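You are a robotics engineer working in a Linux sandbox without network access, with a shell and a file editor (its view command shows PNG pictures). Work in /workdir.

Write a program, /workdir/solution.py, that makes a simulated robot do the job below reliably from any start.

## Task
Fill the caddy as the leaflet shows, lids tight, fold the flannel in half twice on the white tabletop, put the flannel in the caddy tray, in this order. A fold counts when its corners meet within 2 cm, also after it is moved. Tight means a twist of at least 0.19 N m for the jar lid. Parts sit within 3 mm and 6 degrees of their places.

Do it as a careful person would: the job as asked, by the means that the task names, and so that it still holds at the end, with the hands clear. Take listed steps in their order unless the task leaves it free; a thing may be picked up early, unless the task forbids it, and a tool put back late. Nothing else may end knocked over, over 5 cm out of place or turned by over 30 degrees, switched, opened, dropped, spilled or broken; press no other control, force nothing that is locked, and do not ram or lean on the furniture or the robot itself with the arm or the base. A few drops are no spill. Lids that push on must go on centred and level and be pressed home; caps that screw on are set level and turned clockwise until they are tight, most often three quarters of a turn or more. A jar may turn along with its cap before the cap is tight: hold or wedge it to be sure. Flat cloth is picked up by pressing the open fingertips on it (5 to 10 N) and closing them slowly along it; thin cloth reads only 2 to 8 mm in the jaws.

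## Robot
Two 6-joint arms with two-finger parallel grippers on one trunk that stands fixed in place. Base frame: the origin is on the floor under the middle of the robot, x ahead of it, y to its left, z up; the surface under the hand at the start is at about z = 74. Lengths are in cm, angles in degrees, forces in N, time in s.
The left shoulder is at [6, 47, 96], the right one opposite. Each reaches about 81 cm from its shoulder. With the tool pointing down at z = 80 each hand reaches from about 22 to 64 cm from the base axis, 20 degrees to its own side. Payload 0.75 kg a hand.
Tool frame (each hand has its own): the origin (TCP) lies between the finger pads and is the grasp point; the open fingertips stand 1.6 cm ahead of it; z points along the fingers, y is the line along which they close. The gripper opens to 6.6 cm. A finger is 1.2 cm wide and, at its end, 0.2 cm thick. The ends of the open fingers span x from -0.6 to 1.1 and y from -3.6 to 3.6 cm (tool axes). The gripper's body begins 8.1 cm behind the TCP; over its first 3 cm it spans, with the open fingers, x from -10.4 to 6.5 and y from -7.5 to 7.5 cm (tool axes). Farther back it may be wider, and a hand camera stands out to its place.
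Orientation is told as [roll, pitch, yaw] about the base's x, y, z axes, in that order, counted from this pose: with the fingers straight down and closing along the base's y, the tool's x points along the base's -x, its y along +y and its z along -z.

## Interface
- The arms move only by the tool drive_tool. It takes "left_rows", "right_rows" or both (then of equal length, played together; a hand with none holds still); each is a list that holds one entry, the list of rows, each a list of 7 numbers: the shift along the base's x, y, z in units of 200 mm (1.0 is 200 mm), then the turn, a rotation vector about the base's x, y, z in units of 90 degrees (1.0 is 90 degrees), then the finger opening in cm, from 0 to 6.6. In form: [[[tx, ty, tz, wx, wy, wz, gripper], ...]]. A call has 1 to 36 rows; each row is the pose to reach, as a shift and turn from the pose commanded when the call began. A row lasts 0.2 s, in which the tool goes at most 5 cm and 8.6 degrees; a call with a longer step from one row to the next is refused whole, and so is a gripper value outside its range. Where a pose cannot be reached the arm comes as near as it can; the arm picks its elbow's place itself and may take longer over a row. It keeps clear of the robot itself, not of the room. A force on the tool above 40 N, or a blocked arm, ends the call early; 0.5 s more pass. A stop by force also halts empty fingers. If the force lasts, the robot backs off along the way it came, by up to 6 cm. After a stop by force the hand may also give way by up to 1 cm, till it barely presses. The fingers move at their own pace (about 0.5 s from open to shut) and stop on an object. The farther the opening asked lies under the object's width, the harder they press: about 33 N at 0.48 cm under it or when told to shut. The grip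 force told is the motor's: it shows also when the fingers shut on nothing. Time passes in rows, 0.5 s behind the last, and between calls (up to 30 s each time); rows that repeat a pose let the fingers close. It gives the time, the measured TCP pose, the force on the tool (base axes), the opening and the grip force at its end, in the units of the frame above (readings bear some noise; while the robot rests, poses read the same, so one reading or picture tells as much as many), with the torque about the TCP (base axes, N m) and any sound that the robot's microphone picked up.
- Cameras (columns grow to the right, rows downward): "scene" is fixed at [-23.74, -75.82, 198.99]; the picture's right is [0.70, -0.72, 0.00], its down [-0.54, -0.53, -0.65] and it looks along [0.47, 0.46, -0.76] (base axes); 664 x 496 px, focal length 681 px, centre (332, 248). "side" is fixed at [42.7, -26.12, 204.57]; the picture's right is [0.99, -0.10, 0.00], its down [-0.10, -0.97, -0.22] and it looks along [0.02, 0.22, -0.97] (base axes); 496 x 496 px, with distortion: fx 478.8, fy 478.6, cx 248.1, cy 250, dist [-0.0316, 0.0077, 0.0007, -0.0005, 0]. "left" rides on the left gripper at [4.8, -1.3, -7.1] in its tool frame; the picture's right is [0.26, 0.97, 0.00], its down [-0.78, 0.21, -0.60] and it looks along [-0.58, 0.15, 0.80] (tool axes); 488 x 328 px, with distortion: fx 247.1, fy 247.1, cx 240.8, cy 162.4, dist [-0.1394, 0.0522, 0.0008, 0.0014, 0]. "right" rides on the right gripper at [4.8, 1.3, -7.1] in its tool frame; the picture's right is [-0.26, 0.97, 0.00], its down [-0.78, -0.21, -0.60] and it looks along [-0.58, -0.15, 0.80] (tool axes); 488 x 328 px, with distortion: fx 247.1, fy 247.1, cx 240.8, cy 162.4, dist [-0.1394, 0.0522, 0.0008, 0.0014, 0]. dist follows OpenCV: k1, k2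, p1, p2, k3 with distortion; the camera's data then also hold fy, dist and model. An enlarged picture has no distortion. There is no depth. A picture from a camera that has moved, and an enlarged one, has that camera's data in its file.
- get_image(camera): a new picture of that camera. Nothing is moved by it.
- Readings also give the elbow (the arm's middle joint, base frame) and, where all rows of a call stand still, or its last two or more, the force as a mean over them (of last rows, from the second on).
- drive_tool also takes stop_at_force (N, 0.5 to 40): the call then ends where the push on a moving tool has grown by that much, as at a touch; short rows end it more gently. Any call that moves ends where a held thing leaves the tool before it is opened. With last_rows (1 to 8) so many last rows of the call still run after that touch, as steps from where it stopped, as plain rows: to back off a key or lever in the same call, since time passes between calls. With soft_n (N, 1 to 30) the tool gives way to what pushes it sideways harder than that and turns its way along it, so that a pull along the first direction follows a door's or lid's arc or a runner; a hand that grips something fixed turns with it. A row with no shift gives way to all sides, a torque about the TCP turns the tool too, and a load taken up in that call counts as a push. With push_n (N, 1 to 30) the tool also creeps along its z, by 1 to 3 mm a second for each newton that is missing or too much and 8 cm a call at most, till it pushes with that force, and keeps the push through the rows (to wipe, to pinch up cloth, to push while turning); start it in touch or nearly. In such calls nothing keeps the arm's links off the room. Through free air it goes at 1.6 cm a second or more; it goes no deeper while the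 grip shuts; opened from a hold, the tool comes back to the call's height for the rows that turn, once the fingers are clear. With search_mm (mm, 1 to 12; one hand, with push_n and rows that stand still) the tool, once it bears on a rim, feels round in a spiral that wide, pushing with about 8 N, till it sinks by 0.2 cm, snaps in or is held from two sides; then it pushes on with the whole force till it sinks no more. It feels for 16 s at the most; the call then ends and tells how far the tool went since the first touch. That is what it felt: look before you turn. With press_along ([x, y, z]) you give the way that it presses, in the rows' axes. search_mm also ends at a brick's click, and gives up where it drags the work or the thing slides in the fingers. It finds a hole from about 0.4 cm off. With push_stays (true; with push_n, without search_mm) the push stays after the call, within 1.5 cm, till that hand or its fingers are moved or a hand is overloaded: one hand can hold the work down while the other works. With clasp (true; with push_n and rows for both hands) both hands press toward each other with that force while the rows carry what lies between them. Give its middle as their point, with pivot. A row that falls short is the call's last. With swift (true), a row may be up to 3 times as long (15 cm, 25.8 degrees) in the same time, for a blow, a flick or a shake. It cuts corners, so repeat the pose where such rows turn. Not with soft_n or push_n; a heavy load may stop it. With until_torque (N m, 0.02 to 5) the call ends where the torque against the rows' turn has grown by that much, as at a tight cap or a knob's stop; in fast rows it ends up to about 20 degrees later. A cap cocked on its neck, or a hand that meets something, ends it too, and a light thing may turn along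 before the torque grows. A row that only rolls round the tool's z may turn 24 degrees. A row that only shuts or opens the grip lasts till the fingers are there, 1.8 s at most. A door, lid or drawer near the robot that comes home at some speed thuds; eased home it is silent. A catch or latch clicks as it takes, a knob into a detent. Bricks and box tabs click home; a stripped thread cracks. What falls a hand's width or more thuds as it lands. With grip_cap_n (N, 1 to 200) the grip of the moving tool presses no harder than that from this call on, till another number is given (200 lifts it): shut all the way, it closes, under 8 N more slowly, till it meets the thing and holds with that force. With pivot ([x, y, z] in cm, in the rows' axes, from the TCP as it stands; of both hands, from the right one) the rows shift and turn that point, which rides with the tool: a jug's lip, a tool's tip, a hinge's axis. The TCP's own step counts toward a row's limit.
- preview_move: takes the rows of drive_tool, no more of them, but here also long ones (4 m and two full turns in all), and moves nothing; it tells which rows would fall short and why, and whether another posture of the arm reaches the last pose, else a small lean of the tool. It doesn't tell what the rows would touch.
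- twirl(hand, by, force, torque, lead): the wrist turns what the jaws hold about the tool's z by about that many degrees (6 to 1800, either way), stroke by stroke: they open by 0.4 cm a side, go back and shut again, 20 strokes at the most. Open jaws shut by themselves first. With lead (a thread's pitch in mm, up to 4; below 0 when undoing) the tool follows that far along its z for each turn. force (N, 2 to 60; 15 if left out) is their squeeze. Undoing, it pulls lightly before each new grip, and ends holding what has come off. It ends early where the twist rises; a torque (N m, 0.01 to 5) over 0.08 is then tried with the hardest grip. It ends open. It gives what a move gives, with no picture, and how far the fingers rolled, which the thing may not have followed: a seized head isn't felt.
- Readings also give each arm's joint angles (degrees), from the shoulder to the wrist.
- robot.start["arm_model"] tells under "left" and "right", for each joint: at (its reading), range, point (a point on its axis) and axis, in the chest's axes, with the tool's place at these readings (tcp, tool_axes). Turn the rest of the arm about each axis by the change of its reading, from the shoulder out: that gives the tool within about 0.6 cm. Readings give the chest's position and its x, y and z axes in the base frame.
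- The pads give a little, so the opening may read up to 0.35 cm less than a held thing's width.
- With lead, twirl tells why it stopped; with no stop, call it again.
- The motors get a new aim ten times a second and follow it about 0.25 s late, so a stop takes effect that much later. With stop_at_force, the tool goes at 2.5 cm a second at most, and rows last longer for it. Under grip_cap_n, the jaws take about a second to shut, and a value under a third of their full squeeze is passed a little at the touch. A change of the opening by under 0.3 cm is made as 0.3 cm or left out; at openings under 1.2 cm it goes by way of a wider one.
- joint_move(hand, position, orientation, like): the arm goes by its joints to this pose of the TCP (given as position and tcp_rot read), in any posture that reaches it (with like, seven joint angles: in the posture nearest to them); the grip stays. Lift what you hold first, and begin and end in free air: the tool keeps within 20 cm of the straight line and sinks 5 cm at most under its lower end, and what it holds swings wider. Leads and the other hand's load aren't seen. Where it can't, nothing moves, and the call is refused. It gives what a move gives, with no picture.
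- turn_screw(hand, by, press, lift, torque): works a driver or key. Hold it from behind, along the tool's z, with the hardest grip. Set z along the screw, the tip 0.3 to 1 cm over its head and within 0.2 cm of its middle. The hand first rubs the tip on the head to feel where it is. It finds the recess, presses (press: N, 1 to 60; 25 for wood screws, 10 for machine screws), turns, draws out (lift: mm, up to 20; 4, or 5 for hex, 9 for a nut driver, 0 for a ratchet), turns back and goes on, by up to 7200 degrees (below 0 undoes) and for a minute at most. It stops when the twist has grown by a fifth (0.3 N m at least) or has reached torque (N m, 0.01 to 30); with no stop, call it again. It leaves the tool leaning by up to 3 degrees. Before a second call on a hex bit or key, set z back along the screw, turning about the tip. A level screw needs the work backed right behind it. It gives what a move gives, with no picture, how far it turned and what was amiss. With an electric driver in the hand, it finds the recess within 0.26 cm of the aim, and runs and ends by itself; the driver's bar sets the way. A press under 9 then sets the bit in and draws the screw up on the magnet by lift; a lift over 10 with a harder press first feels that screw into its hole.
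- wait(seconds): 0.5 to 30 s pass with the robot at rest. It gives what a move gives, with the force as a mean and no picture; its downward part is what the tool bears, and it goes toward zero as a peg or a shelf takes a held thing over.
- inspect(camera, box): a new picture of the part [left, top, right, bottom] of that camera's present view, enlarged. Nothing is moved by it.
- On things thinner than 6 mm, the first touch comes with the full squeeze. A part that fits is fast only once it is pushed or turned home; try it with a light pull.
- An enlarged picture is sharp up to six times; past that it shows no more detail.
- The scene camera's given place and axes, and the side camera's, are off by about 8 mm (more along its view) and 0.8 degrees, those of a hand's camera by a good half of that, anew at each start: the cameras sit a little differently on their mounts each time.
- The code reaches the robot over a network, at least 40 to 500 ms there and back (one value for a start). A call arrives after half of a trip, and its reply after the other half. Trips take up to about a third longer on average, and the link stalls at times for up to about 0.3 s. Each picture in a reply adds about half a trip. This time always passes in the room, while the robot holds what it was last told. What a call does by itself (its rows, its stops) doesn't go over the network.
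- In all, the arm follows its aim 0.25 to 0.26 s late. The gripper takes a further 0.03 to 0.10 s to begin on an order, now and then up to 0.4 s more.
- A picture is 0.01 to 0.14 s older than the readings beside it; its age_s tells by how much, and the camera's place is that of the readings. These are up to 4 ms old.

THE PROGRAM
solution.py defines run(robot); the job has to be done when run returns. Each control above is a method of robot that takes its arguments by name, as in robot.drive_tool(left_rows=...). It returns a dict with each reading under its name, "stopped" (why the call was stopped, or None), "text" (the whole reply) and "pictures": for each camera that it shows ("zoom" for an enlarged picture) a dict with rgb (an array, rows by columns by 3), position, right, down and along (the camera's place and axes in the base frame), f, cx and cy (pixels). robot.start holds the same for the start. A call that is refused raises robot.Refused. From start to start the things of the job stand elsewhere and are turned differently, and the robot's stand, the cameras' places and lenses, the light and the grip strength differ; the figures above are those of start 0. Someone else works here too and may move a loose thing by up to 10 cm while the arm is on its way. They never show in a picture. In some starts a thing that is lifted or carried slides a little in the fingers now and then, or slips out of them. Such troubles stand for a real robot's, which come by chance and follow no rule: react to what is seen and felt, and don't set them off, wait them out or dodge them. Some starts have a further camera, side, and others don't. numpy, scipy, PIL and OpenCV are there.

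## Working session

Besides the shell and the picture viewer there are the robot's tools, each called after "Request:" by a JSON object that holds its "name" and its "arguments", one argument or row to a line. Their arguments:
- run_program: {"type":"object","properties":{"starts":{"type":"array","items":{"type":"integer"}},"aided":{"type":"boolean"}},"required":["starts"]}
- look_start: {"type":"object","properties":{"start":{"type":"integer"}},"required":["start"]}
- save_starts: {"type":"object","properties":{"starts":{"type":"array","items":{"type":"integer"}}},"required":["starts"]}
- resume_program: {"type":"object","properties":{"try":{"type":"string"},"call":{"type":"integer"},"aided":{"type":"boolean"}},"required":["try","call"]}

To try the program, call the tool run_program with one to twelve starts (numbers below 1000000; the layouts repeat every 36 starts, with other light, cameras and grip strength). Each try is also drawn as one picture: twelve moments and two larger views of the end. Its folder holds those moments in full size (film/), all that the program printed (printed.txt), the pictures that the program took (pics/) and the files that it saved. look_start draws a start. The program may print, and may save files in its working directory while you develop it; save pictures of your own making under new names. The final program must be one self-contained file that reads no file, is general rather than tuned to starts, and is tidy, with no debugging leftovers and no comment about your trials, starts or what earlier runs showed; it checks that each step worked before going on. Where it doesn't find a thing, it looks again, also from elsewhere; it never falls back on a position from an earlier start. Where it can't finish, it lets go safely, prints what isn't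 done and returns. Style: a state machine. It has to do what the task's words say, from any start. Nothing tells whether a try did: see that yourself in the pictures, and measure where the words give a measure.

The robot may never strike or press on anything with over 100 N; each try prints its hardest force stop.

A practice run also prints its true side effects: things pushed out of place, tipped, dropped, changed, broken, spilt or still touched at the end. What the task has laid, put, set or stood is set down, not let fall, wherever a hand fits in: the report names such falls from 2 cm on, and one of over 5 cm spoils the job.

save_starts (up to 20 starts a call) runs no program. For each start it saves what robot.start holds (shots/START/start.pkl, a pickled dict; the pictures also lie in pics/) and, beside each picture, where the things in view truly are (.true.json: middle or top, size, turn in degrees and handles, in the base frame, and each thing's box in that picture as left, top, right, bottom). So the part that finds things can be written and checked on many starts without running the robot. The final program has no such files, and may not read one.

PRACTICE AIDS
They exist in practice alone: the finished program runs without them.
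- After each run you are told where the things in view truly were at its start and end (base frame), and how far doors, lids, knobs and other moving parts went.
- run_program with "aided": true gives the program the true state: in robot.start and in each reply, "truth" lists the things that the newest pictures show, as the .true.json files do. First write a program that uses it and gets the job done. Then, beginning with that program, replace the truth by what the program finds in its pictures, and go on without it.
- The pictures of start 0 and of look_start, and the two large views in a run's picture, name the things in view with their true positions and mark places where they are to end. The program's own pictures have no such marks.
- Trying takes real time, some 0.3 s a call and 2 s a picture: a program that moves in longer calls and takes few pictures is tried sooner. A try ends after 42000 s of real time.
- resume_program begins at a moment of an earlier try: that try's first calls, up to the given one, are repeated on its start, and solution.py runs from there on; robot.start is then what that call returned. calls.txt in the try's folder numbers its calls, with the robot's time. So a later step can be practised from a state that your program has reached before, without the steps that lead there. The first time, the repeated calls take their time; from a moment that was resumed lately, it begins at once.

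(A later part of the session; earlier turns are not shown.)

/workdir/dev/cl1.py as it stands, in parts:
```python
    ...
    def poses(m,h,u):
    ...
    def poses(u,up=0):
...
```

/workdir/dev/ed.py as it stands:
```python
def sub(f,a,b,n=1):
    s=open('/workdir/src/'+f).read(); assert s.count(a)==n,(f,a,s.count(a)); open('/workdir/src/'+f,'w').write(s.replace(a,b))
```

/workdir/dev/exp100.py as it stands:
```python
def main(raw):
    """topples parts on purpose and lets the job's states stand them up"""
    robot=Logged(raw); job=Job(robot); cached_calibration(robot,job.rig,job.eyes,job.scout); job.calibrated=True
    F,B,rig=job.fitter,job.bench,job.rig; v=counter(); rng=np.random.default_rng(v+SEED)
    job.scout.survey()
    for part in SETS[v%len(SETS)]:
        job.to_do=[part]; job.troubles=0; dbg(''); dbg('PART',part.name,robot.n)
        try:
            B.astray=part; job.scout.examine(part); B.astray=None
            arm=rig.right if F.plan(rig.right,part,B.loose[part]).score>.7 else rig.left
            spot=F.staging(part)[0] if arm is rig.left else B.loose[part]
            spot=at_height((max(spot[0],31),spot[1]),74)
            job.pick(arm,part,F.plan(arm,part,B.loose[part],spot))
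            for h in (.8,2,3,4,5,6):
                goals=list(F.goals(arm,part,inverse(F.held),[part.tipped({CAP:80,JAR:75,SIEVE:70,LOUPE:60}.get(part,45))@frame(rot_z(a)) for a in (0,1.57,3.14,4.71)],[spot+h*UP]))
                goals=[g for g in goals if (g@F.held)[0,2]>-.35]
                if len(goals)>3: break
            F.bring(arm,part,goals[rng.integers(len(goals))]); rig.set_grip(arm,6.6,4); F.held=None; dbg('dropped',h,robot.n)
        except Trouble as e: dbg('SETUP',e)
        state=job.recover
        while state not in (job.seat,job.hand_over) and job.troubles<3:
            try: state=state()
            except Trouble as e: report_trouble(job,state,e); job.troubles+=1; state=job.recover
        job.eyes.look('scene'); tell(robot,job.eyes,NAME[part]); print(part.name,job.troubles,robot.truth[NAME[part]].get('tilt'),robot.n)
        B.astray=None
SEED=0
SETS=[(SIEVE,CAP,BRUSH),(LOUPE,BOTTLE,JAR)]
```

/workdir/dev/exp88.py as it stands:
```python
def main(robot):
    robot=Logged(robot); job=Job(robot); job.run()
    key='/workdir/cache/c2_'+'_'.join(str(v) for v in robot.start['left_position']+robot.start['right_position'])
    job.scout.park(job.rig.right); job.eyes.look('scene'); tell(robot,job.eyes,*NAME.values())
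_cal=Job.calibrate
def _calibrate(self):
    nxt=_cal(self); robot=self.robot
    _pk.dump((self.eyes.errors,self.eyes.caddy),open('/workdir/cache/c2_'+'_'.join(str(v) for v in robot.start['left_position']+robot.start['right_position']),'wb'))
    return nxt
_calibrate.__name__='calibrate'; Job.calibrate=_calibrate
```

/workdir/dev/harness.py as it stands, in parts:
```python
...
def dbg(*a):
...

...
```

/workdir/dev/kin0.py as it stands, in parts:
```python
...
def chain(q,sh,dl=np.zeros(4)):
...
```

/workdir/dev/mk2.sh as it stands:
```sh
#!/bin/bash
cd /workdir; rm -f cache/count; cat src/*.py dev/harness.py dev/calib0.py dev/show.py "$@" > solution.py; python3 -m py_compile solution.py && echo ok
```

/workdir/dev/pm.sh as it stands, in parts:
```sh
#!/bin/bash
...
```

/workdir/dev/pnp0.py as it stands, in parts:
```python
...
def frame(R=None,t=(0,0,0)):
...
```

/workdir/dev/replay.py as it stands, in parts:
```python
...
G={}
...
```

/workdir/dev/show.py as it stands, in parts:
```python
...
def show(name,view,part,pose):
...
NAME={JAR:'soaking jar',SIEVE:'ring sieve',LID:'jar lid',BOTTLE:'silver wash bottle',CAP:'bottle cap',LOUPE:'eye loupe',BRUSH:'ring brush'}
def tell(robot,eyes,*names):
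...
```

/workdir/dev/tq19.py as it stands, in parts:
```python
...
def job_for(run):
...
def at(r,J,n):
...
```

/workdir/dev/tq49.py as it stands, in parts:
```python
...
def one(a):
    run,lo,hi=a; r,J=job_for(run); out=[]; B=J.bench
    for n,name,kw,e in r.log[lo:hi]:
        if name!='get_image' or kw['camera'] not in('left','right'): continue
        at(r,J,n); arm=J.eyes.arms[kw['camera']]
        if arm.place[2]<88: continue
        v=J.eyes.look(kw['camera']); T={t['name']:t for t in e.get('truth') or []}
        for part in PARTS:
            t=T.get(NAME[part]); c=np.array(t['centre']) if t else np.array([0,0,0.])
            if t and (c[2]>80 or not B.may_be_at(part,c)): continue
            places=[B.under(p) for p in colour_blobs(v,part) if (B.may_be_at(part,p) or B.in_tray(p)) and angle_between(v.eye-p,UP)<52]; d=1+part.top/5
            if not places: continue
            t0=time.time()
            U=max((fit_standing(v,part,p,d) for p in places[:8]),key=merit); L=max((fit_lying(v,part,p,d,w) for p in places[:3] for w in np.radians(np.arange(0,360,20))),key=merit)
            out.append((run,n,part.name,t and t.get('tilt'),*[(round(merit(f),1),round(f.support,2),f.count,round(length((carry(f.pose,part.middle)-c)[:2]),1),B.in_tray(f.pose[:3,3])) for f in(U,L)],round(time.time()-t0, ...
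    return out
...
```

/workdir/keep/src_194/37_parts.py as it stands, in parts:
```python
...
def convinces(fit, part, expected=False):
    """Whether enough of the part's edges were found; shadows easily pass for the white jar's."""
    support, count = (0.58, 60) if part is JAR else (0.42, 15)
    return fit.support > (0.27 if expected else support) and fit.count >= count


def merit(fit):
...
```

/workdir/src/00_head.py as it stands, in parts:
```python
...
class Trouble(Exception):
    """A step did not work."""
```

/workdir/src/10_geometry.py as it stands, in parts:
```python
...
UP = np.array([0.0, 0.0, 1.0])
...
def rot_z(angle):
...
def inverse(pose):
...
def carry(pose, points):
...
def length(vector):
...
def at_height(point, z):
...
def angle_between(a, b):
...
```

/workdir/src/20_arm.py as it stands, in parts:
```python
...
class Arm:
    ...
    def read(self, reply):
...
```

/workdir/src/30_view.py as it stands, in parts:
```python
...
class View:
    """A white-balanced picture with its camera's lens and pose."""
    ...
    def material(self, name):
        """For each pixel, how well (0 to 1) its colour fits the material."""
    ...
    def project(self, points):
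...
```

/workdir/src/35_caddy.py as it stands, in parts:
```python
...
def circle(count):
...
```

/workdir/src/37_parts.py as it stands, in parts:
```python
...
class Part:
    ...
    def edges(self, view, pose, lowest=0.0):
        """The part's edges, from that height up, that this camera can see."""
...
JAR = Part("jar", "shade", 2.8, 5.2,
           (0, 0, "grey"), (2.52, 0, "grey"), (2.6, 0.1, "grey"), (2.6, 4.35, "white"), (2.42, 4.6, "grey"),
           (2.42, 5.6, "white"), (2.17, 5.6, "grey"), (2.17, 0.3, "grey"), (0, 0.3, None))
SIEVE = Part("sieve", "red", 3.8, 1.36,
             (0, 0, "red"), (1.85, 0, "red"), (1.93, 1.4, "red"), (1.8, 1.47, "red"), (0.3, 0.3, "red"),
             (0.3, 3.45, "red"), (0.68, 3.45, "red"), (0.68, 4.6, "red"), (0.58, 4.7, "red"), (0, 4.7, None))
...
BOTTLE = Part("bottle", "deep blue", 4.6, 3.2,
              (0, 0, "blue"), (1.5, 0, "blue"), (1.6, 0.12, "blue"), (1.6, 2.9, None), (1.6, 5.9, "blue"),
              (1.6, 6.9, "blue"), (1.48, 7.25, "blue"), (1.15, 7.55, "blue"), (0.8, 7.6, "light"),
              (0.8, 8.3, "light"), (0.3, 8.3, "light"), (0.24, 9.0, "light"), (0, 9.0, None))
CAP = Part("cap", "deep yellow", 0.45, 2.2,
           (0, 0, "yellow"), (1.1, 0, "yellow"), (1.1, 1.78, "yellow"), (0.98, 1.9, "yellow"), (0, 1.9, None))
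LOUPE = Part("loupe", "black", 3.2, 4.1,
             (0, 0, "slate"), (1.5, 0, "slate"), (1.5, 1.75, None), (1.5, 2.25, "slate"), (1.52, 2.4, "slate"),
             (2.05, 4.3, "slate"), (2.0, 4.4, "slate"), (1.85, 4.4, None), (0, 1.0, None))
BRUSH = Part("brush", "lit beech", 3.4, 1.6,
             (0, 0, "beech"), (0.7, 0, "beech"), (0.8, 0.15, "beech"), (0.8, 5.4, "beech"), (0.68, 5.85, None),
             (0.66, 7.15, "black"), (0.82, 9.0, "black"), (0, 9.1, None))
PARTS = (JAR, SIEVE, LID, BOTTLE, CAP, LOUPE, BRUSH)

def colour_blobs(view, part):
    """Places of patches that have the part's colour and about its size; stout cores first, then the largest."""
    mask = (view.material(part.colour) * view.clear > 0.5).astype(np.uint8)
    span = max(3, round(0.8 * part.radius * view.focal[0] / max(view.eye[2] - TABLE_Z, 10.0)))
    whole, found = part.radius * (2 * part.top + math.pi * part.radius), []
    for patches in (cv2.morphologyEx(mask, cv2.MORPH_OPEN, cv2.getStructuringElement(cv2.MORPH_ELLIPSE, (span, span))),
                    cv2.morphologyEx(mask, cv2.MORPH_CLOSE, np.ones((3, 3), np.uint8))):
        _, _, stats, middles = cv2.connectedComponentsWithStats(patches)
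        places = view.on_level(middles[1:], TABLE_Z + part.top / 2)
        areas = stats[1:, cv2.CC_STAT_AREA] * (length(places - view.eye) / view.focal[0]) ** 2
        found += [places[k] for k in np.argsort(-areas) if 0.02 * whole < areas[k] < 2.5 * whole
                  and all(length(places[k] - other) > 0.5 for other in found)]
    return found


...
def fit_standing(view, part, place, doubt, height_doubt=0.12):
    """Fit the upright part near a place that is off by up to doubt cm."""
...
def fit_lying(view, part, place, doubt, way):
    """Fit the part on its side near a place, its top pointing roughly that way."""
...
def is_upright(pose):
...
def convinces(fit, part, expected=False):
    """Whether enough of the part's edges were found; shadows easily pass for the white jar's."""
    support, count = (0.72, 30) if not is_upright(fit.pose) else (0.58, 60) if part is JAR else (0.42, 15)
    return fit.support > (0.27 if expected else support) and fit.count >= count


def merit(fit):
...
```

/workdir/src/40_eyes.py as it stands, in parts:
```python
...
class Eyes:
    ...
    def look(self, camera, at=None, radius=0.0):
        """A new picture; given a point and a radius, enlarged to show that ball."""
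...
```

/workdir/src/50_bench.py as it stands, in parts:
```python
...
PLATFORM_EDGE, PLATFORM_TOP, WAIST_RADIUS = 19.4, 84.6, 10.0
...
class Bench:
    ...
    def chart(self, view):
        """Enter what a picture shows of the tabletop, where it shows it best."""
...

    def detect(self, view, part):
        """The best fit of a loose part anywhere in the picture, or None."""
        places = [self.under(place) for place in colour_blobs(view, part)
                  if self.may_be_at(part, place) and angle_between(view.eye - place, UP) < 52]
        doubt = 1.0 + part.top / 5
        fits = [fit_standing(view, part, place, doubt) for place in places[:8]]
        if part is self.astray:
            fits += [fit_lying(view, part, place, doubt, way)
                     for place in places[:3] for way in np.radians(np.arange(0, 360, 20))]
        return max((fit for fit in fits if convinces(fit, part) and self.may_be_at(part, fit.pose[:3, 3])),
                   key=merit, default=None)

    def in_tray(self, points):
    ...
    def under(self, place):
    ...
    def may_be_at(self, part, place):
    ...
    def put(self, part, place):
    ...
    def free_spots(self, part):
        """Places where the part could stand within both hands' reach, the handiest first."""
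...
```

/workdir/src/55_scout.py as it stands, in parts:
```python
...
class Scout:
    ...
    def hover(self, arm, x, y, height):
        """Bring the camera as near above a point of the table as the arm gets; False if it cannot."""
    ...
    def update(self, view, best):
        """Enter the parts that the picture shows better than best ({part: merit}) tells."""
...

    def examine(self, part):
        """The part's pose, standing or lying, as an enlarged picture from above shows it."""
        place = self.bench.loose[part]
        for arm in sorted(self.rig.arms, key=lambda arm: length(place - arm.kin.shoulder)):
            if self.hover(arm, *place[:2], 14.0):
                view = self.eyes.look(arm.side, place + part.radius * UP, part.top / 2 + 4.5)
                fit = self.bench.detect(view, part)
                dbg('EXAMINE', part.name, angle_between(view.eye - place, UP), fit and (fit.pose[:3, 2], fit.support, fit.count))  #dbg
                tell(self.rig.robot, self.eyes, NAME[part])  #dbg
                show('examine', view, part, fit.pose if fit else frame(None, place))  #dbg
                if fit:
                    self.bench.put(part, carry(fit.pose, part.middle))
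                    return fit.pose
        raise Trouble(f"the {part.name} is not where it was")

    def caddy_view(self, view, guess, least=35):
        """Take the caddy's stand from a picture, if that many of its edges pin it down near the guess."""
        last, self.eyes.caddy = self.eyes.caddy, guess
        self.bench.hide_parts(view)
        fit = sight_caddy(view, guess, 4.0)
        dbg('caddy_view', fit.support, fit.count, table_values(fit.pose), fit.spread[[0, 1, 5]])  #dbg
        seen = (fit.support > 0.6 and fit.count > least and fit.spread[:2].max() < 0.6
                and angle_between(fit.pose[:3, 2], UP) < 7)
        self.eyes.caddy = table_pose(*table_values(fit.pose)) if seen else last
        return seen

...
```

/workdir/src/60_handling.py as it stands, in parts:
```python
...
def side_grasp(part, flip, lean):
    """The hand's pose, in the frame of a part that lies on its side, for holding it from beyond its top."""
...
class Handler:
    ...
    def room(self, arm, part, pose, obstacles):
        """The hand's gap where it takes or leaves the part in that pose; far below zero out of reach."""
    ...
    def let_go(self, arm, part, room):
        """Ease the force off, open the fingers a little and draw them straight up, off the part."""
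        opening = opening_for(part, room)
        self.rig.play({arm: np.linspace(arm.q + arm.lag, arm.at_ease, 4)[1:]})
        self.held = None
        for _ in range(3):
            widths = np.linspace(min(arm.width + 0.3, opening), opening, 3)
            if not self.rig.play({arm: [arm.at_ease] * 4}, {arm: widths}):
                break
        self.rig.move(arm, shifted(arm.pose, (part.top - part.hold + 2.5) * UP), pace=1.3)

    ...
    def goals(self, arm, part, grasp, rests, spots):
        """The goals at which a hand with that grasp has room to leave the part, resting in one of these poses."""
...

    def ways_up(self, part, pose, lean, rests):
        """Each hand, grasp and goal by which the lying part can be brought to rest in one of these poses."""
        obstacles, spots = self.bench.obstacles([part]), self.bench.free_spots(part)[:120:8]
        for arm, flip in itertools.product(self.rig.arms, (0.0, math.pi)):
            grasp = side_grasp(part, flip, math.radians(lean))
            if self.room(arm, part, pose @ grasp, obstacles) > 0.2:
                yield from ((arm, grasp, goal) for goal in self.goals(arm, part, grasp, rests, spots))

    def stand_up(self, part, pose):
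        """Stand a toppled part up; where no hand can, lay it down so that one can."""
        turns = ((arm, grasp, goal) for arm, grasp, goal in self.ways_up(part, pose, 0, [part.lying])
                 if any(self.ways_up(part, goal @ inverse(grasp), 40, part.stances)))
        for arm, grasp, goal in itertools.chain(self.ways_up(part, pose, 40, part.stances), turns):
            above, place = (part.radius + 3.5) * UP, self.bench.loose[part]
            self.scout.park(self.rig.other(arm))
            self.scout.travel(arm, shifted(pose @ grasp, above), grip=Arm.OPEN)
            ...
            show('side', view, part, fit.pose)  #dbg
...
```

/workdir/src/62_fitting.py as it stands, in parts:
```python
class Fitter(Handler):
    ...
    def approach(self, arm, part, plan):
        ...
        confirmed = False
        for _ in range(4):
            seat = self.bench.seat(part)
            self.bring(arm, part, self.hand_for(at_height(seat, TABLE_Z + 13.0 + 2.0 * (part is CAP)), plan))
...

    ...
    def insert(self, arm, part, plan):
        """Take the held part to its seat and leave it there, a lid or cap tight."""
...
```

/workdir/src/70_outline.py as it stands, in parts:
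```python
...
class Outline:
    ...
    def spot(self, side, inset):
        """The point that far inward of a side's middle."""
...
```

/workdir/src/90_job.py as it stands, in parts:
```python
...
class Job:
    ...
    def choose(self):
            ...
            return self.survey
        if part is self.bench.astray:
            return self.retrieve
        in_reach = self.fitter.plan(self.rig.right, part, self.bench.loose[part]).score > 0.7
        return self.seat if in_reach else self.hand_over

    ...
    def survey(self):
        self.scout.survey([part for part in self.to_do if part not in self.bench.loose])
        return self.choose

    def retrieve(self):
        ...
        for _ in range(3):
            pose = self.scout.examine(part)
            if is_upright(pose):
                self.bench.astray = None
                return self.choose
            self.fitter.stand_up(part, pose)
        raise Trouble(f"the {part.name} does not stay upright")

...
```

```bash
cd /workdir && ls runs/196_start10081/*examine*jpg runs/196_start10083/*examine*jpg | xargs -n1 basename | tr '\n' ' '; f=$(ls runs/196_start10081/*examine_brush.jpg | sed -n 2p); g=$(ls runs/196_start10083/*examine_jar.jpg | head -1); h=$(ls runs/196_start10083/*examine_loupe.jpg | sed -n '1p;3p'); k=$(ls runs/196_start10081/*side_cap.jpg runs/196_start10081/*examine_cap.jpg | sed -n 2,5p); dev/pm.sh 300 4 $(echo $f $g $h $k | sed 's#runs/##g')
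```

```text
001_examine_sieve.jpg 004_examine_sieve.jpg 008_examine_sieve.jpg 012_examine_sieve.jpg 016_examine_cap.jpg 019_examine_cap.jpg 022_examine_cap.jpg 025_examine_cap.jpg 026_examine_brush.jpg 029_examine_brush.jpg 030_examine_brush.jpg 034_examine_brush.jpg 035_examine_brush.jpg 039_examine_brush.jpg 040_examine_brush.jpg 001_examine_loupe.jpg 004_examine_loupe.jpg 007_examine_loupe.jpg 008_examine_loupe.jpg 011_examine_loupe.jpg 012_examine_bottle.jpg 015_examine_bottle.jpg 018_examine_bottle.jpg 019_examine_jar.jpg 020_examine_jar.jpg 024_examine_jar.jpg 028_examine_jar.jpg 
```

View /workdir/view/m.png

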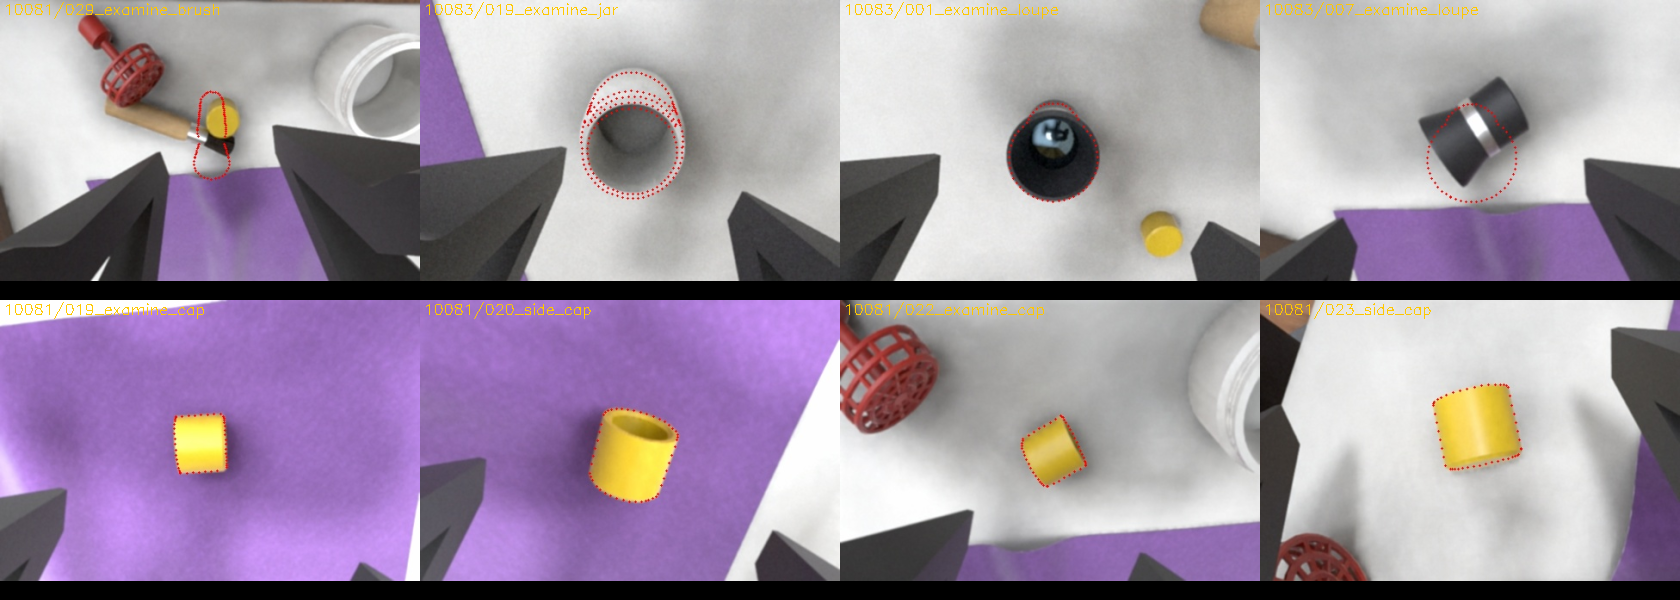

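```bash
cd /workdir && cat > dev/tq50.py <<'E'
"""lying against upright fits in saved close looks"""
import sys; sys.path.insert(0,'/workdir/dev')
from tq19 import *
def load(f):
    d,pose=pickle.load(open(f,'rb')); v=View.__new__(View); vars(v).update(d); v.image=v.image.astype(np.float32); v.clear=v.clear.astype(np.float32)
    logs=np.log(cv2.GaussianBlur(v.image,(0,0),.7)+.03); r,b=logs[...,0]-logs[...,1],logs[...,2]-logs[...,1]; v.features=(r,b,v.image[...,1],r+b); return v,pose
if __name__=='__main__':
  for f in sorted(sum((glob.glob('/workdir/runs/%s/*examine*.pk'%a) for a in sys.argv[1:]),[])):
    v,pose=load(f); part=next(p for p in PARTS if f.endswith(p.name+'.pk')); d=1+part.top/5
    P=[at_height(p,74) for p in colour_blobs(v,part) if length((p-carry(pose,part.middle))[:2])<6][:3]
    if not P: print(f[-30:],'none'); continue
    U=max((fit_standing(v,part,p,d) for p in P),key=merit); Ls=sorted((fit_lying(v,part,p,d,w) for p in P for w in np.radians(np.arange(0,360,20))),key=merit); L=Ls[-1]
    O=[l for l in Ls if l.pose[:3,2]@L.pose[:3,2]<0][-1]
    print(f.split('start')[1],*['| %.1f %.2f %d'%(merit(x),x.support,x.count) for x in(U,L,O)],L.pose[:2,2].round(1))
E
python3 dev/tq50.py '196_*'
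```

```text
10081/001_examine_sieve.pk | 7.6 0.98 59 | 1.3 0.27 22 | 1.2 0.25 24 [0.9 0.3]
10081/004_examine_sieve.pk | 0.7 0.20 12 | 6.8 0.78 77 | 1.7 0.31 29 [-0.7 -0.7]
10081/008_examine_sieve.pk | 0.5 0.16 10 | 7.1 0.79 80 | 1.5 0.29 27 [-0.7 -0.7]
10081/012_examine_sieve.pk | 0.4 0.15 9 | 6.7 0.77 76 | 1.7 0.31 29 [-0.7 -0.7]
10081/016_examine_cap.pk | 5.6 0.87 41 | 1.5 0.36 17 | 1.3 0.33 16 [ 0.9 -0.3]
10081/019_examine_cap.pk | 1.6 0.38 18 | 6.9 1.00 47 | 5.6 0.87 41 [-0.1  1. ]
10081/022_examine_cap.pk | 1.6 0.38 18 | 6.5 0.96 46 | 4.9 0.80 37 [ 0.5 -0.9]
10081/025_examine_cap.pk | 6.3 0.94 45 | 1.5 0.36 17 | 1.4 0.34 16 [-0.6 -0.8]
10081/026_examine_brush.pk | 7.2 0.84 73 | 0.9 0.20 18 | 0.8 0.23 13 [ 1. -0.]
10081/029_examine_brush.pk | 0.8 0.22 12 | 4.6 0.62 54 | 3.4 0.51 44 [0.3 0.9]
10081/030_examine_brush.pk | 0.6 0.16 14 | 4.7 0.63 55 | 3.0 0.47 41 [0.3 0.9]
10081/034_examine_brush.pk | 0.3 0.11 9 | 4.8 0.67 51 | 3.1 0.48 42 [0.3 0.9]
10081/035_examine_brush.pk | 0.3 0.09 8 | 4.8 0.64 56 | 2.8 0.45 39 [0.3 0.9]
10081/039_examine_brush.pk | 0.5 0.16 10 | 4.8 0.64 56 | 3.1 0.48 42 [0.3 0.9]
10081/040_examine_brush.pk | 0.5 0.14 12 | 4.7 0.63 55 | 2.8 0.45 39 [0.3 0.9]
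10083/001_examine_loupe.pk | 2.4 0.46 28 | 1.6 0.34 21 | 1.4 0.31 19 [-0.5  0.8]
10083/004_examine_loupe.pk | 0.6 0.18 12 | 5.3 0.72 54 | 1.6 0.34 21 [0.4 0.9]
10083/007_examine_loupe.pk | 0.6 0.20 10 | 4.8 0.67 51 | 1.3 0.31 18 [ 0.6 -0.8]
10083/008_examine_loupe.pk | 0.5 0.16 9 | 5.4 0.73 54 | 1.8 0.37 24 [ 0.5 -0.8]
10083/011_examine_loupe.pk | 6.9 0.92 57 | 1.5 0.32 24 | 1.3 0.30 18 [ 0.9 -0.3]
10083/012_examine_bottle.pk | 7.8 0.84 85 | 1.3 0.25 28 | 0.9 0.21 18 [-1.  0.]
10083/015_examine_bottle.pk | 0.8 0.19 19 | 7.5 0.82 83 | 5.4 0.90 36 [ 1.  -0.3]
10083/018_examine_bottle.pk | 7.7 0.84 84 | 2.8 0.53 28 | 1.2 0.23 27 [ 0.2 -1. ]
10083/019_examine_jar.pk | 4.7 0.49 93 | 2.7 0.38 51 | 2.5 0.33 57 [ 1. -0.]
10083/020_examine_jar.pk | 4.7 0.49 93 | 2.7 0.38 51 | 2.2 0.31 48 [ 0.5 -0.9]
10083/024_examine_jar.pk | 4.5 0.48 89 | 2.7 0.36 58 | 2.5 0.36 51 [-0.5  0.9]
10083/028_examine_jar.pk | 5.1 0.52 96 | 2.5 0.36 50 | 2.5 0.36 49 [-0.2  1. ]
10086/001_examine_loupe.pk | 7.3 0.94 60 | 1.5 0.33 20 | 1.4 0.31 19 [-0.6  0.8]
10086/004_examine_loupe.pk | 1.2 0.28 18 | 6.3 0.81 62 | 1.3 0.30 20 [0.8 0.5]
10086/007_examine_loupe.pk | 7.6 0.97 61 | 2.6 0.55 23 | 1.7 0.35 22 [ 1. -0.]
10086/008_examine_bottle.pk | 8.5 0.90 90 | 0.9 0.20 21 | 0.7 0.18 15 [-0.1 -1. ]
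10086/011_examine_bottle.pk | 0.6 0.16 15 | 9.4 0.94 99 | 3.4 0.48 51 [0.5 0.8]
10086/014_examine_bottle.pk | 7.7 0.85 81 | 1.0 0.21 22 | 0.9 0.21 21 [-0.  1.]
10086/015_examine_jar.pk | 10.8 0.85 163 | 2.2 0.34 44 | 1.9 0.29 41 [0.9 0.4]
10086/021_examine_jar.pk | 0.6 0.12 26 | 3.0 0.40 57 | 1.7 0.31 30 [0. 1.]
10086/025_examine_jar.pk | 0.1 0.04 8 | 0.6 0.14 20 | 0.6 0.14 19 [-0.  1.]
10086/026_examine_jar.pk | 0.1 0.03 7 | 0.7 0.15 19 | 0.3 0.08 17 [-0.  1.]
10090/001_examine_sieve.pk | 6.7 0.90 55 | 1.2 0.25 24 | 1.1 0.25 20 [0.2 0.9]
10090/013_examine_cap.pk | 6.2 0.94 44 | 1.6 0.38 18 | 1.5 0.36 18 [ 0.2 -1. ]
```

```bash
cd /workdir && python3 - <<'E'
import sys; sys.path.insert(0,'/workdir/dev')
from ed import sub
sub('50_bench.py','''    def detect(self, view, part):
        """The best fit of a loose part anywhere in the picture, or None."""
''','''    def candidates(self, view, part):
        """Fits of a loose part wherever the picture shows its colour, the best first."""
''')
sub('50_bench.py','''        return max((fit for fit in fits if convinces(fit, part) and self.may_be_at(part, fit.pose[:3, 3])),
                   key=merit, default=None)
''','''        return sorted((fit for fit in fits if self.may_be_at(part, fit.pose[:3, 3])), key=merit, reverse=True)

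    def detect(self, view, part):
        return next((fit for fit in self.candidates(view, part) if convinces(fit, part)), None)
''')
s=open('src/55_scout.py').read(); a=s.index('    def examine'); b=s.index('    def caddy_view')
open('src/55_scout.py','w').write(s[:a]+'''    def toppled(self, part):
        """The part's pose if an enlarged picture from above shows it on its side, else None."""
        place = self.bench.loose[part]
        arm = min(self.rig.arms, key=lambda arm: length(place - arm.kin.shoulder))
        if not self.hover(arm, *place[:2], 14.0):
            raise Trouble(f"the {part.name} is out of reach")
        view = self.eyes.look(arm.side, place + part.radius * UP, part.top / 2 + 4.5)
        fits = self.bench.candidates(view, part)
        dbg('EXAMINE', part.name, fits and (fits[0].pose[:3, 2], round(fits[0].support, 2), fits[0].count))  #dbg
        tell(self.rig.robot, self.eyes, NAME[part])  #dbg
        show('examine', view, part, fits[0].pose if fits else frame(None, place))  #dbg
        if not fits or is_upright(fits[0].pose) or fits[0].support < 0.5:
            return None
        self.bench.put(part, carry(fits[0].pose, part.middle))
        return fits[0].pose

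'''+s[b:])
sub('90_job.py','''        if part is self.bench.astray:
            return self.retrieve
''','')
sub('90_job.py','''if part not in self.bench.loose])
        return self.choose
''','''if part not in self.bench.loose])
        return self.retrieve if self.to_do[0] is self.bench.astray else self.choose
''')
sub('90_job.py','''            pose = self.scout.examine(part)
            if is_upright(pose):
                self.bench.astray = None
                return self.choose
''','''            pose = self.scout.toppled(part)
            if pose is None:
                return self.choose
''')
sub('90_job.py','''        for _ in range(3):
            pose =''','''        for _ in range(4):
            pose =''')
s=open('src/60_handling.py').read(); a=s.index('    def ways_up'); b=s.index('            above, place = ')
open('src/60_handling.py','w').write(s[:a]+'''    def ways_up(self, part, pose, leans, rests, spots):
        """Each hand, grasp and goal by which the lying part can be brought to rest in one of these poses."""
        obstacles = self.bench.obstacles([part])
        for lean, arm, flip in itertools.product(np.radians(leans), self.rig.arms, (0.0, math.pi)):
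            grasp = side_grasp(part, flip, lean)
            if self.room(arm, part, pose @ grasp, obstacles) > 0.2:
                yield from ((arm, grasp, goal) for goal in self.goals(arm, part, grasp, rests, spots))

    def stand_up(self, part, pose):
        """Stand a toppled part up; where no hand can, lay it down so that one can, far from the table's edge."""
        spots = self.bench.free_spots(part)[:160:8]

        def direct(pose):
            return self.ways_up(part, pose, [40], part.stances, spots)

        turns = (way for way in self.ways_up(part, pose, [0, -20, 20, -35], [part.lying], spots[np.argsort(-spots[:, 0])])
                 if any(direct(way[2] @ inverse(way[1]))))
        for arm, grasp, goal in itertools.chain(direct(pose), turns):
'''+s[b:])
E
dev/mk2.sh dev/exp100.py
cat > dev/tq51.py <<'E'
"""how often a lying part can be stood up, by planning alone"""
import sys,time; sys.path.insert(0,'/workdir/dev')
from tq19 import *
G['dbg']=lambda *a:None
r,J=job_for('188_start10090'); B,F=J.bench,J.fitter; best={}
for n,name,kw,e in r.log[36:52]:
    if name=='get_image': at(r,J,n); v=J.eyes.look(kw['camera']); B.chart(v); J.scout.update(v,best)
print({p.name:x[:2].round() for p,x in B.loose.items()}); B.loose.pop(JAR); rng=np.random.default_rng(0)
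print(B.free_spots(SIEVE)[:160:8,:2].round().tolist())
class Stop(Exception): pass
def park(arm): raise Stop
J.scout.park=park
import traceback
for part in (SIEVE,CAP,BRUSH,LOUPE):
    out=[]
    for k in range(16):
        p=np.array([rng.uniform(25,52),rng.uniform(-14,18),74]); p=B.under(p) if k<12 else carry(J.eyes.caddy,[rng.uniform(-6,6),rng.uniform(-1,10),.95]); pose=frame(rot_z(rng.uniform(0,7)),p)@part.lying; keep=B.loose[part]; B.put(part,p); t=time.time()
        try: F.stand_up(part,pose)
        except Stop as e:
            L=e.__traceback__.tb_next.tb_frame.f_locals; out.append('%s%.0f(%.0fs)'%(L['arm'].side[0],angle_between((L['goal']@inverse(L['grasp']))[:3,2],UP),time.time()-t))
        except Trouble: out.append('NO%s(%.0fs)'%(p[:2].round(),time.time()-t))
        B.loose[part]=keep
    print(part.name,*out)
E
timeout 500 python3 dev/tq51.py
```

```text
ok
{'cap': array([30., 26.]), 'loupe': array([37., 24.]), 'jar': array([33., 37.]), 'bottle': array([55., 28.]), 'brush': array([40., 41.]), 'sieve': array([41., 35.]), 'lid': array([48., 44.])}
[[26.0, -0.0], [29.0, -1.0], [28.0, 2.0], [28.0, -4.0], [30.0, 4.0], [30.0, -5.0], [26.0, 7.0], [26.0, -8.0], [29.0, 8.0], [29.0, 10.0], [26.0, -12.0], [28.0, -13.0], [38.0, -1.0], [38.0, 2.0], [43.0, -0.0], [37.0, 5.0], [42.0, -2.0], [44.0, 1.0], [38.0, 6.0], [44.0, -2.0]]
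sieve r111(0s) l9(0s) l9(0s) l111(0s) r111(0s) l111(0s) l111(0s) l111(0s) r111(0s) l111(0s) r111(0s) l111(0s) r111(0s) r9(0s) r18(0s) r9(0s)
cap l90(0s) l90(0s) l90(0s) r90(0s) r90(0s) r90(0s) l90(0s) l9(0s) r9(0s) r9(0s) l9(0s) l9(0s) r90(0s) r9(0s) r90(0s) r9(0s)
brush r90(0s) l0(0s) r0(0s) l0(0s) r0(0s) r0(0s) l90(0s) l0(0s) l90(0s) l90(0s) r0(0s) r90(0s) r90(0s) r0(0s) r90(0s) r0(0s)
loupe l83(0s) r83(0s) l83(0s) l83(0s) r83(0s) l0(0s) l0(0s) r83(0s) r83(0s) NO[ 40. -14.](0s) l83(0s) l83(0s) r83(0s) r0(0s) r0(0s) r0(0s)
```

```bash
cd /workdir && python3 - <<'E'
import sys; sys.path.insert(0,'/workdir/dev')
from ed import sub
sub('60_handling.py','''        spots = self.bench.free_spots(part)[:160:8]
''','''        spots = self.bench.free_spots(part)[:160:8]
        inland = sorted(spots, key=lambda spot: abs(spot[0] - PLATFORM_EDGE - 18.0))
''')
sub('60_handling.py','spots[np.argsort(-spots[:, 0])])','inland)')
s=open('dev/exp100.py').read()
s=s.replace('job.scout.examine(part)','job.scout.toppled(part)').replace('spot=at_height((max(spot[0],31),spot[1]),74)','spot=np.array([39.,4.,74.])').replace('>-.35','>-.1').replace('SETS=[(SIEVE,CAP,BRUSH),(LOUPE,BOTTLE,JAR)]','SETS=[(SIEVE,BRUSH),(BRUSH,JAR),(SIEVE,JAR)]').replace('if len(goals)>3','if len(goals)>0')
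open('dev/exp100.py','w').write(s)
E
dev/mk2.sh dev/exp100.py
cat > dev/st.sh <<'E'
#!/bin/bash
cd /workdir; for d in runs/$1*; do echo; echo "== $d"; grep -E "PART|EXAMINE|STAND|TROUBLE|SETUP|dropped|set_down|CRASH|Error|^TRUE|gripped" $d/debug.txt | sed -E 's/TRUE [a-z ]+ \[[^]]*\]/  T/; s/\[\(array.*//; s/array//g' | cut -c1-150 | awk '/^  T/{printf "%s", $0; next}{printf "\n%s",$0}' | sed -E 's/ +/ /g; s/ \[[0-9.-]+, [0-9.]+\]( |$)/ /g'; done
E
chmod +x dev/st.sh
```

```text
ok
```

Request:
{"name": "run_program", "arguments": {
  "starts": [10084,10088,10092],
  "aided": true
}}

```text
start 10084: the program ran to its end; ended at 287 s after 134 calls; force stops 0; side effects: none; picture: runs/197_start10084/film.png
truly, at the start (base frame, cm): caddy middle [45.1, -30.3, 75.5], turned -108.0 degrees; soaking jar middle [50.6, 52.4, 76.8], turned 92.0 degrees; ring sieve middle [41.0, 31.6, 76.3], turned 24.0 degrees; silver wash bottle middle [32.1, -8.8, 78.5], turned 175.0 degrees; eye loupe middle [27.9, 37.3, 76.2], turned 118.0 degrees; ring brush middle [34.3, 33.1, 78.5], turned -107.0 degrees; jar lid middle [57.5, 27.4, 74.7], turned -25.0 degrees; bottle cap middle [47.5, 21.1, 75.0], turned -12.0 degrees; flannel middle [48.2, 4.5, 74.2], its own corners [[31.9, 17.2, 74.1], [34.9, -11.2, 74.3], [64.5, -8.3, 74.1], [61.6, 20.2, 74.1]], 96% lying open; white tabletop top [56.2, 7.5, 74.0], turned -90.0 degrees; caddy tray top [49.5, -31.7, 74.8], turned -108.0 degrees
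truly, at the end (base frame, cm): caddy middle [45.1, -30.3, 75.5], turned -108.0 degrees; soaking jar middle [40.1, 4.7, 76.6], turned -44.0 degrees; ring sieve middle [41.0, 31.6, 76.3], turned 24.0 degrees; silver wash bottle middle [32.1, -8.8, 78.5], turned 175.0 degrees; eye loupe middle [27.9, 37.3, 76.2], turned 118.0 degrees; ring brush middle [26.8, -0.4, 78.5], turned 51.0 degrees; jar lid middle [57.5, 27.4, 74.7], turned -25.0 degrees; bottle cap middle [47.5, 21.1, 75.0], turned -12.0 degrees; flannel middle [48.2, 4.4, 74.2], its own corners [[31.9, 17.2, 74.1], [35.2, -11.8, 74.2], [64.5, -8.3, 74.1], [61.6, 20.2, 74.1]], 98% lying open; white tabletop top [56.2, 7.5, 74.0], turned -90.0 degrees; caddy tray top [49.5, -31.7, 74.8], turned -108.0 degrees; supply carton middle [80.5, 47.0, 79.0], turned -87.0 degrees
brush 0 0 67
jar 3 91 134

start 10088: the program ran to its end; ended at 207 s after 112 calls; force stops 0; side effects: none; picture: runs/197_start10088/film.png
truly, at the start (base frame, cm): caddy middle [41.1, -26.3, 75.5], turned -78.0 degrees; soaking jar middle [27.4, 19.5, 76.8], turned 53.0 degrees; ring sieve middle [46.1, 43.5, 76.3], turned 17.0 degrees; silver wash bottle middle [34.7, 32.5, 78.5], turned -56.0 degrees; eye loupe middle [42.1, 53.4, 76.2], turned 174.0 degrees; ring brush middle [36.4, 43.3, 78.5], turned -117.0 degrees; jar lid middle [45.3, 26.1, 74.7], turned 38.0 degrees; bottle cap middle [29.3, 11.3, 75.0], turned 155.0 degrees; flannel middle [48.2, 4.5, 74.2], its own corners [[31.9, 17.2, 74.1], [34.9, -11.2, 74.3], [64.5, -8.3, 74.1], [61.6, 20.2, 74.1]], 96% lying open; white tabletop top [56.2, 7.5, 74.0], turned -90.0 degrees; caddy tray top [45.6, -25.4, 74.8], turned -78.0 degrees
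truly, at the end (base frame, cm): caddy middle [41.1, -26.3, 75.5], turned -78.0 degrees; soaking jar middle [40.7, 9.1, 76.9], turned -77.0 degrees; ring sieve middle [37.6, 1.6, 76.5], turned 21.0 degrees; silver wash bottle middle [34.7, 32.5, 78.5], turned -56.0 degrees; eye loupe middle [42.1, 53.4, 76.2], turned 174.0 degrees; ring brush middle [36.4, 43.3, 78.5], turned -117.0 degrees; jar lid middle [45.3, 26.1, 74.7], turned 38.0 degrees; bottle cap middle [29.3, 11.3, 75.0], turned 155.0 degrees; flannel middle [48.3, 4.3, 74.2], its own corners [[31.9, 17.2, 74.1], [35.2, -11.8, 74.2], [64.6, -8.3, 74.1], [61.6, 20.2, 74.1]], 98% lying open; white tabletop top [56.2, 7.5, 74.0], turned -90.0 degrees; caddy tray top [45.6, -25.4, 74.8], turned -78.0 degrees
sieve 0 1 48
jar 1 180 112

start 10092: the program ran to its end; ended at 255 s after 115 calls; force stops 0; side effects: none; picture: runs/197_start10092/film.png
truly, at the start (base frame, cm): caddy middle [37.1, -28.0, 75.5], turned 7.0 degrees; soaking jar middle [27.3, 5.3, 76.8], turned -96.0 degrees; ring sieve middle [58.7, 26.4, 76.3], turned 12.0 degrees; silver wash bottle middle [48.8, 34.1, 78.5], turned 157.0 degrees; eye loupe middle [31.9, 25.8, 76.2], turned 19.0 degrees; ring brush middle [27.4, 39.6, 78.5], turned -72.0 degrees; jar lid middle [36.8, 52.5, 74.7], turned -125.0 degrees; bottle cap middle [39.8, 37.3, 75.0], turned -48.0 degrees; flannel middle [48.2, 4.5, 74.2], its own corners [[31.9, 17.2, 74.1], [34.9, -11.2, 74.3], [64.5, -8.3, 74.1], [61.6, 20.2, 74.1]], 96% lying open; white tabletop top [56.2, 7.5, 74.0], turned -90.0 degrees; caddy tray top [36.5, -23.5, 74.8], turned 7.0 degrees
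truly, at the end (base frame, cm): caddy middle [37.1, -28.0, 75.5], turned 7.0 degrees; soaking jar middle [27.3, 5.3, 76.8], turned -96.0 degrees; ring sieve middle [28.2, -2.2, 76.3], turned -111.0 degrees; silver wash bottle middle [48.8, 34.1, 78.5], turned 157.0 degrees; eye loupe middle [31.9, 25.8, 76.2], turned 19.0 degrees; ring brush middle [24.2, -8.5, 78.6], turned -94.0 degrees; jar lid middle [36.8, 52.5, 74.7], turned -125.0 degrees; bottle cap middle [39.8, 37.3, 75.0], turned -48.0 degrees; flannel middle [47.8, 4.3, 74.2], its own corners [[31.6, 16.6, 74.1], [34.8, -11.6, 74.3], [64.2, -8.1, 74.1], [61.1, 19.9, 74.1]], 96% lying open; white tabletop top [56.2, 7.5, 74.0], turned -90.0 degrees; caddy tray top [36.5, -23.5, 74.8], turned 7.0 degrees
sieve 0 0 64
brush 0 0 115
```

```bash
cd /workdir && dev/st.sh 197
```

```text
== runs/197_start10084

PART brush 14
EXAMINE brush (([0., 0., 1.]), 0.74, 66) T [34.3, 33.1, 78.5] 0 
gripped 1.46 0.05 [-0.08 0.15 -0.21]
dropped 0.8 28
EXAMINE brush (([ 0.22, 0.98, -0. ]), 0.97, 84) T [36.9, 4.8, 74.9] 90 
STAND left brush [-0.14 -0.63 -0.76] [-0. 0. 1. 26.4 -0. 74. ] fit [-0.06 -0.05 0.03] 0.46 0.94 78
gripped 1.43 0.26 [-0.24 -0.07 -0.09]
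set_down -0.14 [1. 1.7 9.2]
EXAMINE brush (([0., 0., 1.]), 0.86, 75) T [26.8, -0.4, 78.5] 0 T [26.8, -0.4, 78.5] 0 
PART jar 67
EXAMINE jar (([0., 0., 1.]), 0.62, 117) T [50.6, 52.4, 76.8] 0 
gripped 4.97 0.09 [-0.03 -0.04 0.02]
dropped 4 82
TROUBLE 98 retrieve the jar is out of reach T [40.1, 4.7, 76.6] 91 
TROUBLE 114 retrieve the jar is out of reach T [40.1, 4.7, 76.6] 91 
TROUBLE 130 retrieve the jar is out of reach T [40.1, 4.7, 76.6] 91 T [40.1, 4.7, 76.6] 91 
== runs/197_start10088

PART sieve 14
EXAMINE sieve (([0., 0., 1.]), 0.98, 59) T [46.1, 43.5, 76.3] 0 
gripped 1.23 0.21 [-0.09 0. -0.02]
dropped 2 29
EXAMINE sieve (([0., 0., 1.]), 0.92, 55) T [38.1, 2.2, 76.5] 1 T [38.1, 2.2, 76.5] 1 
PART jar 48
EXAMINE jar (([0., 0., 1.]), 0.84, 158) T [27.4, 19.5, 76.8] 0 
gripped 5.07 0.16 [-0.05 -0.02 0.1 ]
dropped 3 63
TROUBLE 93 survey not found: jar T [40.7, 9.1, 76.9] 180 
EXAMINE jar (([ 0.98, -0.19, -0. ]), 0.22, 13) T [40.7, 9.1, 76.9] 180 T [40.7, 9.1, 76.9] 180 
== runs/197_start10092

PART sieve 14
EXAMINE sieve (([0., 0., 1.]), 0.93, 56) T [58.7, 26.4, 76.3] 0 
gripped 1.22 0.07 [-0.02 0.05 -0.13]
dropped 0.8 27
EXAMINE sieve (([ 0.63, 0.7 , -0.33]), 0.9, 85) T [40.9, 4.6, 75.5] 110 
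STAND left sieve [-0.41 -0.46 -0.78] [-0.14 -0.08 0.99 27.92 -2.22 74.29] fit [-0.08 -0.04 0.04] 0.95 0.7 69
gripped 1.24 0.03 [ 0.01 -0.13 -0.19]
set_down 0.06 [-9.9 12.4 12.4]
EXAMINE sieve (([0., 0., 1.]), 0.97, 58) T [28.2, -2.2, 76.3] 0 T [28.2, -2.2, 76.3] 0 
PART brush 64
EXAMINE brush (([0., 0., 1.]), 0.74, 66) T [27.4, 39.6, 78.5] 0 
gripped 1.45 0.07 [-0.15 0.09 -0.11]
dropped 0.8 78
EXAMINE brush (([ 0.41, 0.91, -0.01]), 0.94, 82) T [36.9, 5.6, 74.9] 91 
STAND left brush [-0.27 -0.59 -0.76] [ 0. 0. 1. 24. -8.4 74. ] fit [-0.04 -0.11 0.06] 0.2 0.97 83
gripped 1.45 0.1 [ 0.17 -0.05 -0.08]
set_down 0.15 [-3.2 7.6 12.3]
EXAMINE brush (([0., 0., 1.]), 0.75, 67) T [24.2, -8.5, 78.6] 0 T [24.2, -8.5, 78.6] 0 
```

```bash
cd /workdir && cat > dev/tq52.py <<'E'
import sys,time; sys.path.insert(0,'/workdir/dev')
from tq19 import *
r,J=job_for('197_start10084'); B=J.bench; B.astray=JAR; ims=[]
for n,name,kw,e in r.log[83:99]:
    if name=='get_image':
        at(r,J,n); v=J.eyes.look(kw['camera']); C=B.candidates(v,JAR); t=np.array([40.1,4.7,74])
        T=max((fit_lying(v,JAR,t,2.1,w) for w in np.radians(np.arange(0,360,20))),key=merit)
        print(n,[b[:2].round().tolist() for b in colour_blobs(v,JAR)][:6],[(f.pose[:2,3].round().tolist(),is_upright(f.pose),round(f.support,2),f.count) for f in C if convinces(f,JAR)][:2],'true',round(T.support,2),T.count,T.pose[:2,2].round(1))
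        im=(np.clip(v.image,0,1.1)**.8/1.08*255).astype(np.uint8)[:,:,::-1].copy()
        for p in v.project(carry(T.pose,JAR.edges(v,T.pose).points)): cv2.circle(im,tuple(int(round(x)) for x in p),0,(0,0,255),-1)
        ims.append(im)
cv2.imwrite('/workdir/view/m.png',np.hstack(ims[:3]))
E
python3 dev/tq52.py
```

```text
87 [[77.0, -2.0], [76.0, -23.0], [97.0, -17.0], [17.0, -29.0], [17.0, 20.0], [38.0, 3.0]] [] true 0.69 72 [0.7 0.7]
89 [[119.0, -11.0], [119.0, -31.0], [76.0, -2.0], [75.0, -23.0], [92.0, -18.0], [47.0, -18.0]] [] true 0.81 83 [0.7 0.7]
92 [[76.0, -5.0], [76.0, 12.0], [17.0, -5.0], [44.0, 62.0], [20.0, 47.0], [26.0, 37.0]] [] true 0.54 30 [-0.7 -0.7]
94 [[21.0, 61.0], [77.0, 12.0], [27.0, 40.0], [21.0, 51.0], [26.0, 56.0], [76.0, 56.0]] [([19.0, 50.0], np.False_, 0.8, 36), ([19.0, 50.0], np.False_, 0.78, 36)] true 0.92 23 [ 0.2 -1. ]
96 [[78.0, 11.0], [32.0, 63.0], [43.0, 63.0], [71.0, 43.0], [123.0, -14.0], [41.0, 7.0]] [] true 0.81 59 [-0.8 -0.7]
98 [[64.0, 63.0], [47.0, 63.0], [58.0, 62.0], [73.0, 40.0], [85.0, 25.0], [59.0, 2.0]] [] true 0.0 0 [1. 0.]
```

View /workdir/view/m.png

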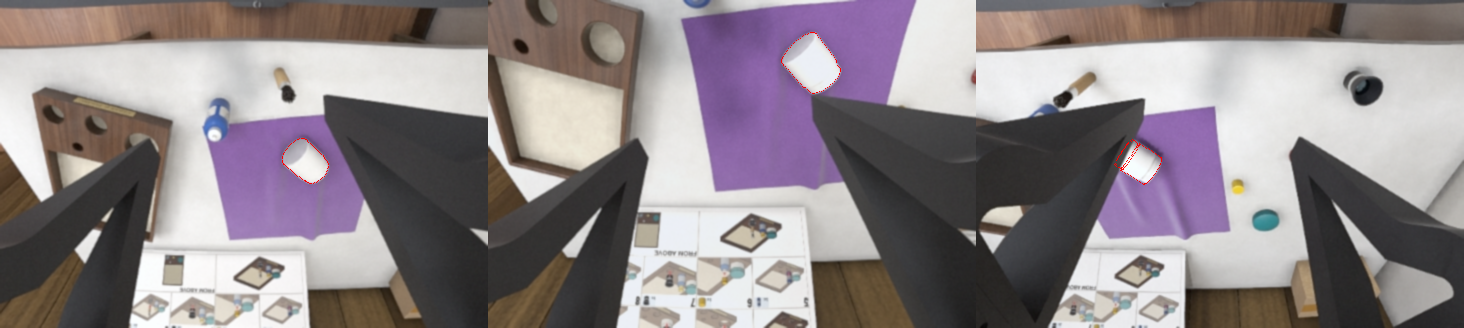

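```bash
cd /workdir && python3 - <<'E'
import sys; sys.path.insert(0,'/workdir/dev')
from ed import sub
sub('37_parts.py','''    support, count = (0.72, 30) if not is_upright(fit.pose) else (0.58, 60) if part is JAR else (0.42, 15)
''','''    support, count = (0.58, 60) if part is JAR else (0.42, 15)
    if not is_upright(fit.pose):
        support, count = 0.68, max(count, 30)
''')
sub('60_handling.py','''        spots = self.bench.free_spots(part)[:160:8]
''','''        spots = [spot for spot in self.bench.free_spots(part) if spot[0] > PLATFORM_EDGE + 7.5][:160:8]
''')
sub('37_parts.py','''    mask = (view.material(part.colour) * view.clear > 0.5).astype(np.uint8)
''','''    mask = (view.material(colour or part.colour) * view.clear > 0.5).astype(np.uint8)
''')
sub('37_parts.py','def colour_blobs(view, part):','def colour_blobs(view, part, colour=None):')
sub('50_bench.py','''        places = [self.under(place) for place in colour_blobs(view, part)
''','''        blobs = colour_blobs(view, part) + (colour_blobs(view, part, "white") if part is self.astray is JAR else [])
        places = [self.under(place) for place in blobs
''')
sub('50_bench.py','for place in places[:3] for way','for place in places[:4] for way')
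E
dev/mk2.sh dev/exp88.py; python3 dev/tq52.py | cut -d']' -f8- | cut -c1-200; awk 'length>120 && !/#dbg/' src/*.py
```

```text
ok
 [([38.0, 3.0], np.False_, 0.7, 73), ([38.0, 3.0], np.False_, 0.69, 72)] true 0.69 72 [0.7 0.7]
 [] true 0.81 83 [0.7 0.7]
 [] true 0.54 30 [-0.7 -0.7]
 [] true 0.92 23 [ 0.2 -1. ]
 [] true 0.81 59 [-0.8 -0.7]
 [] true 0.0 0 [1. 0.]
```

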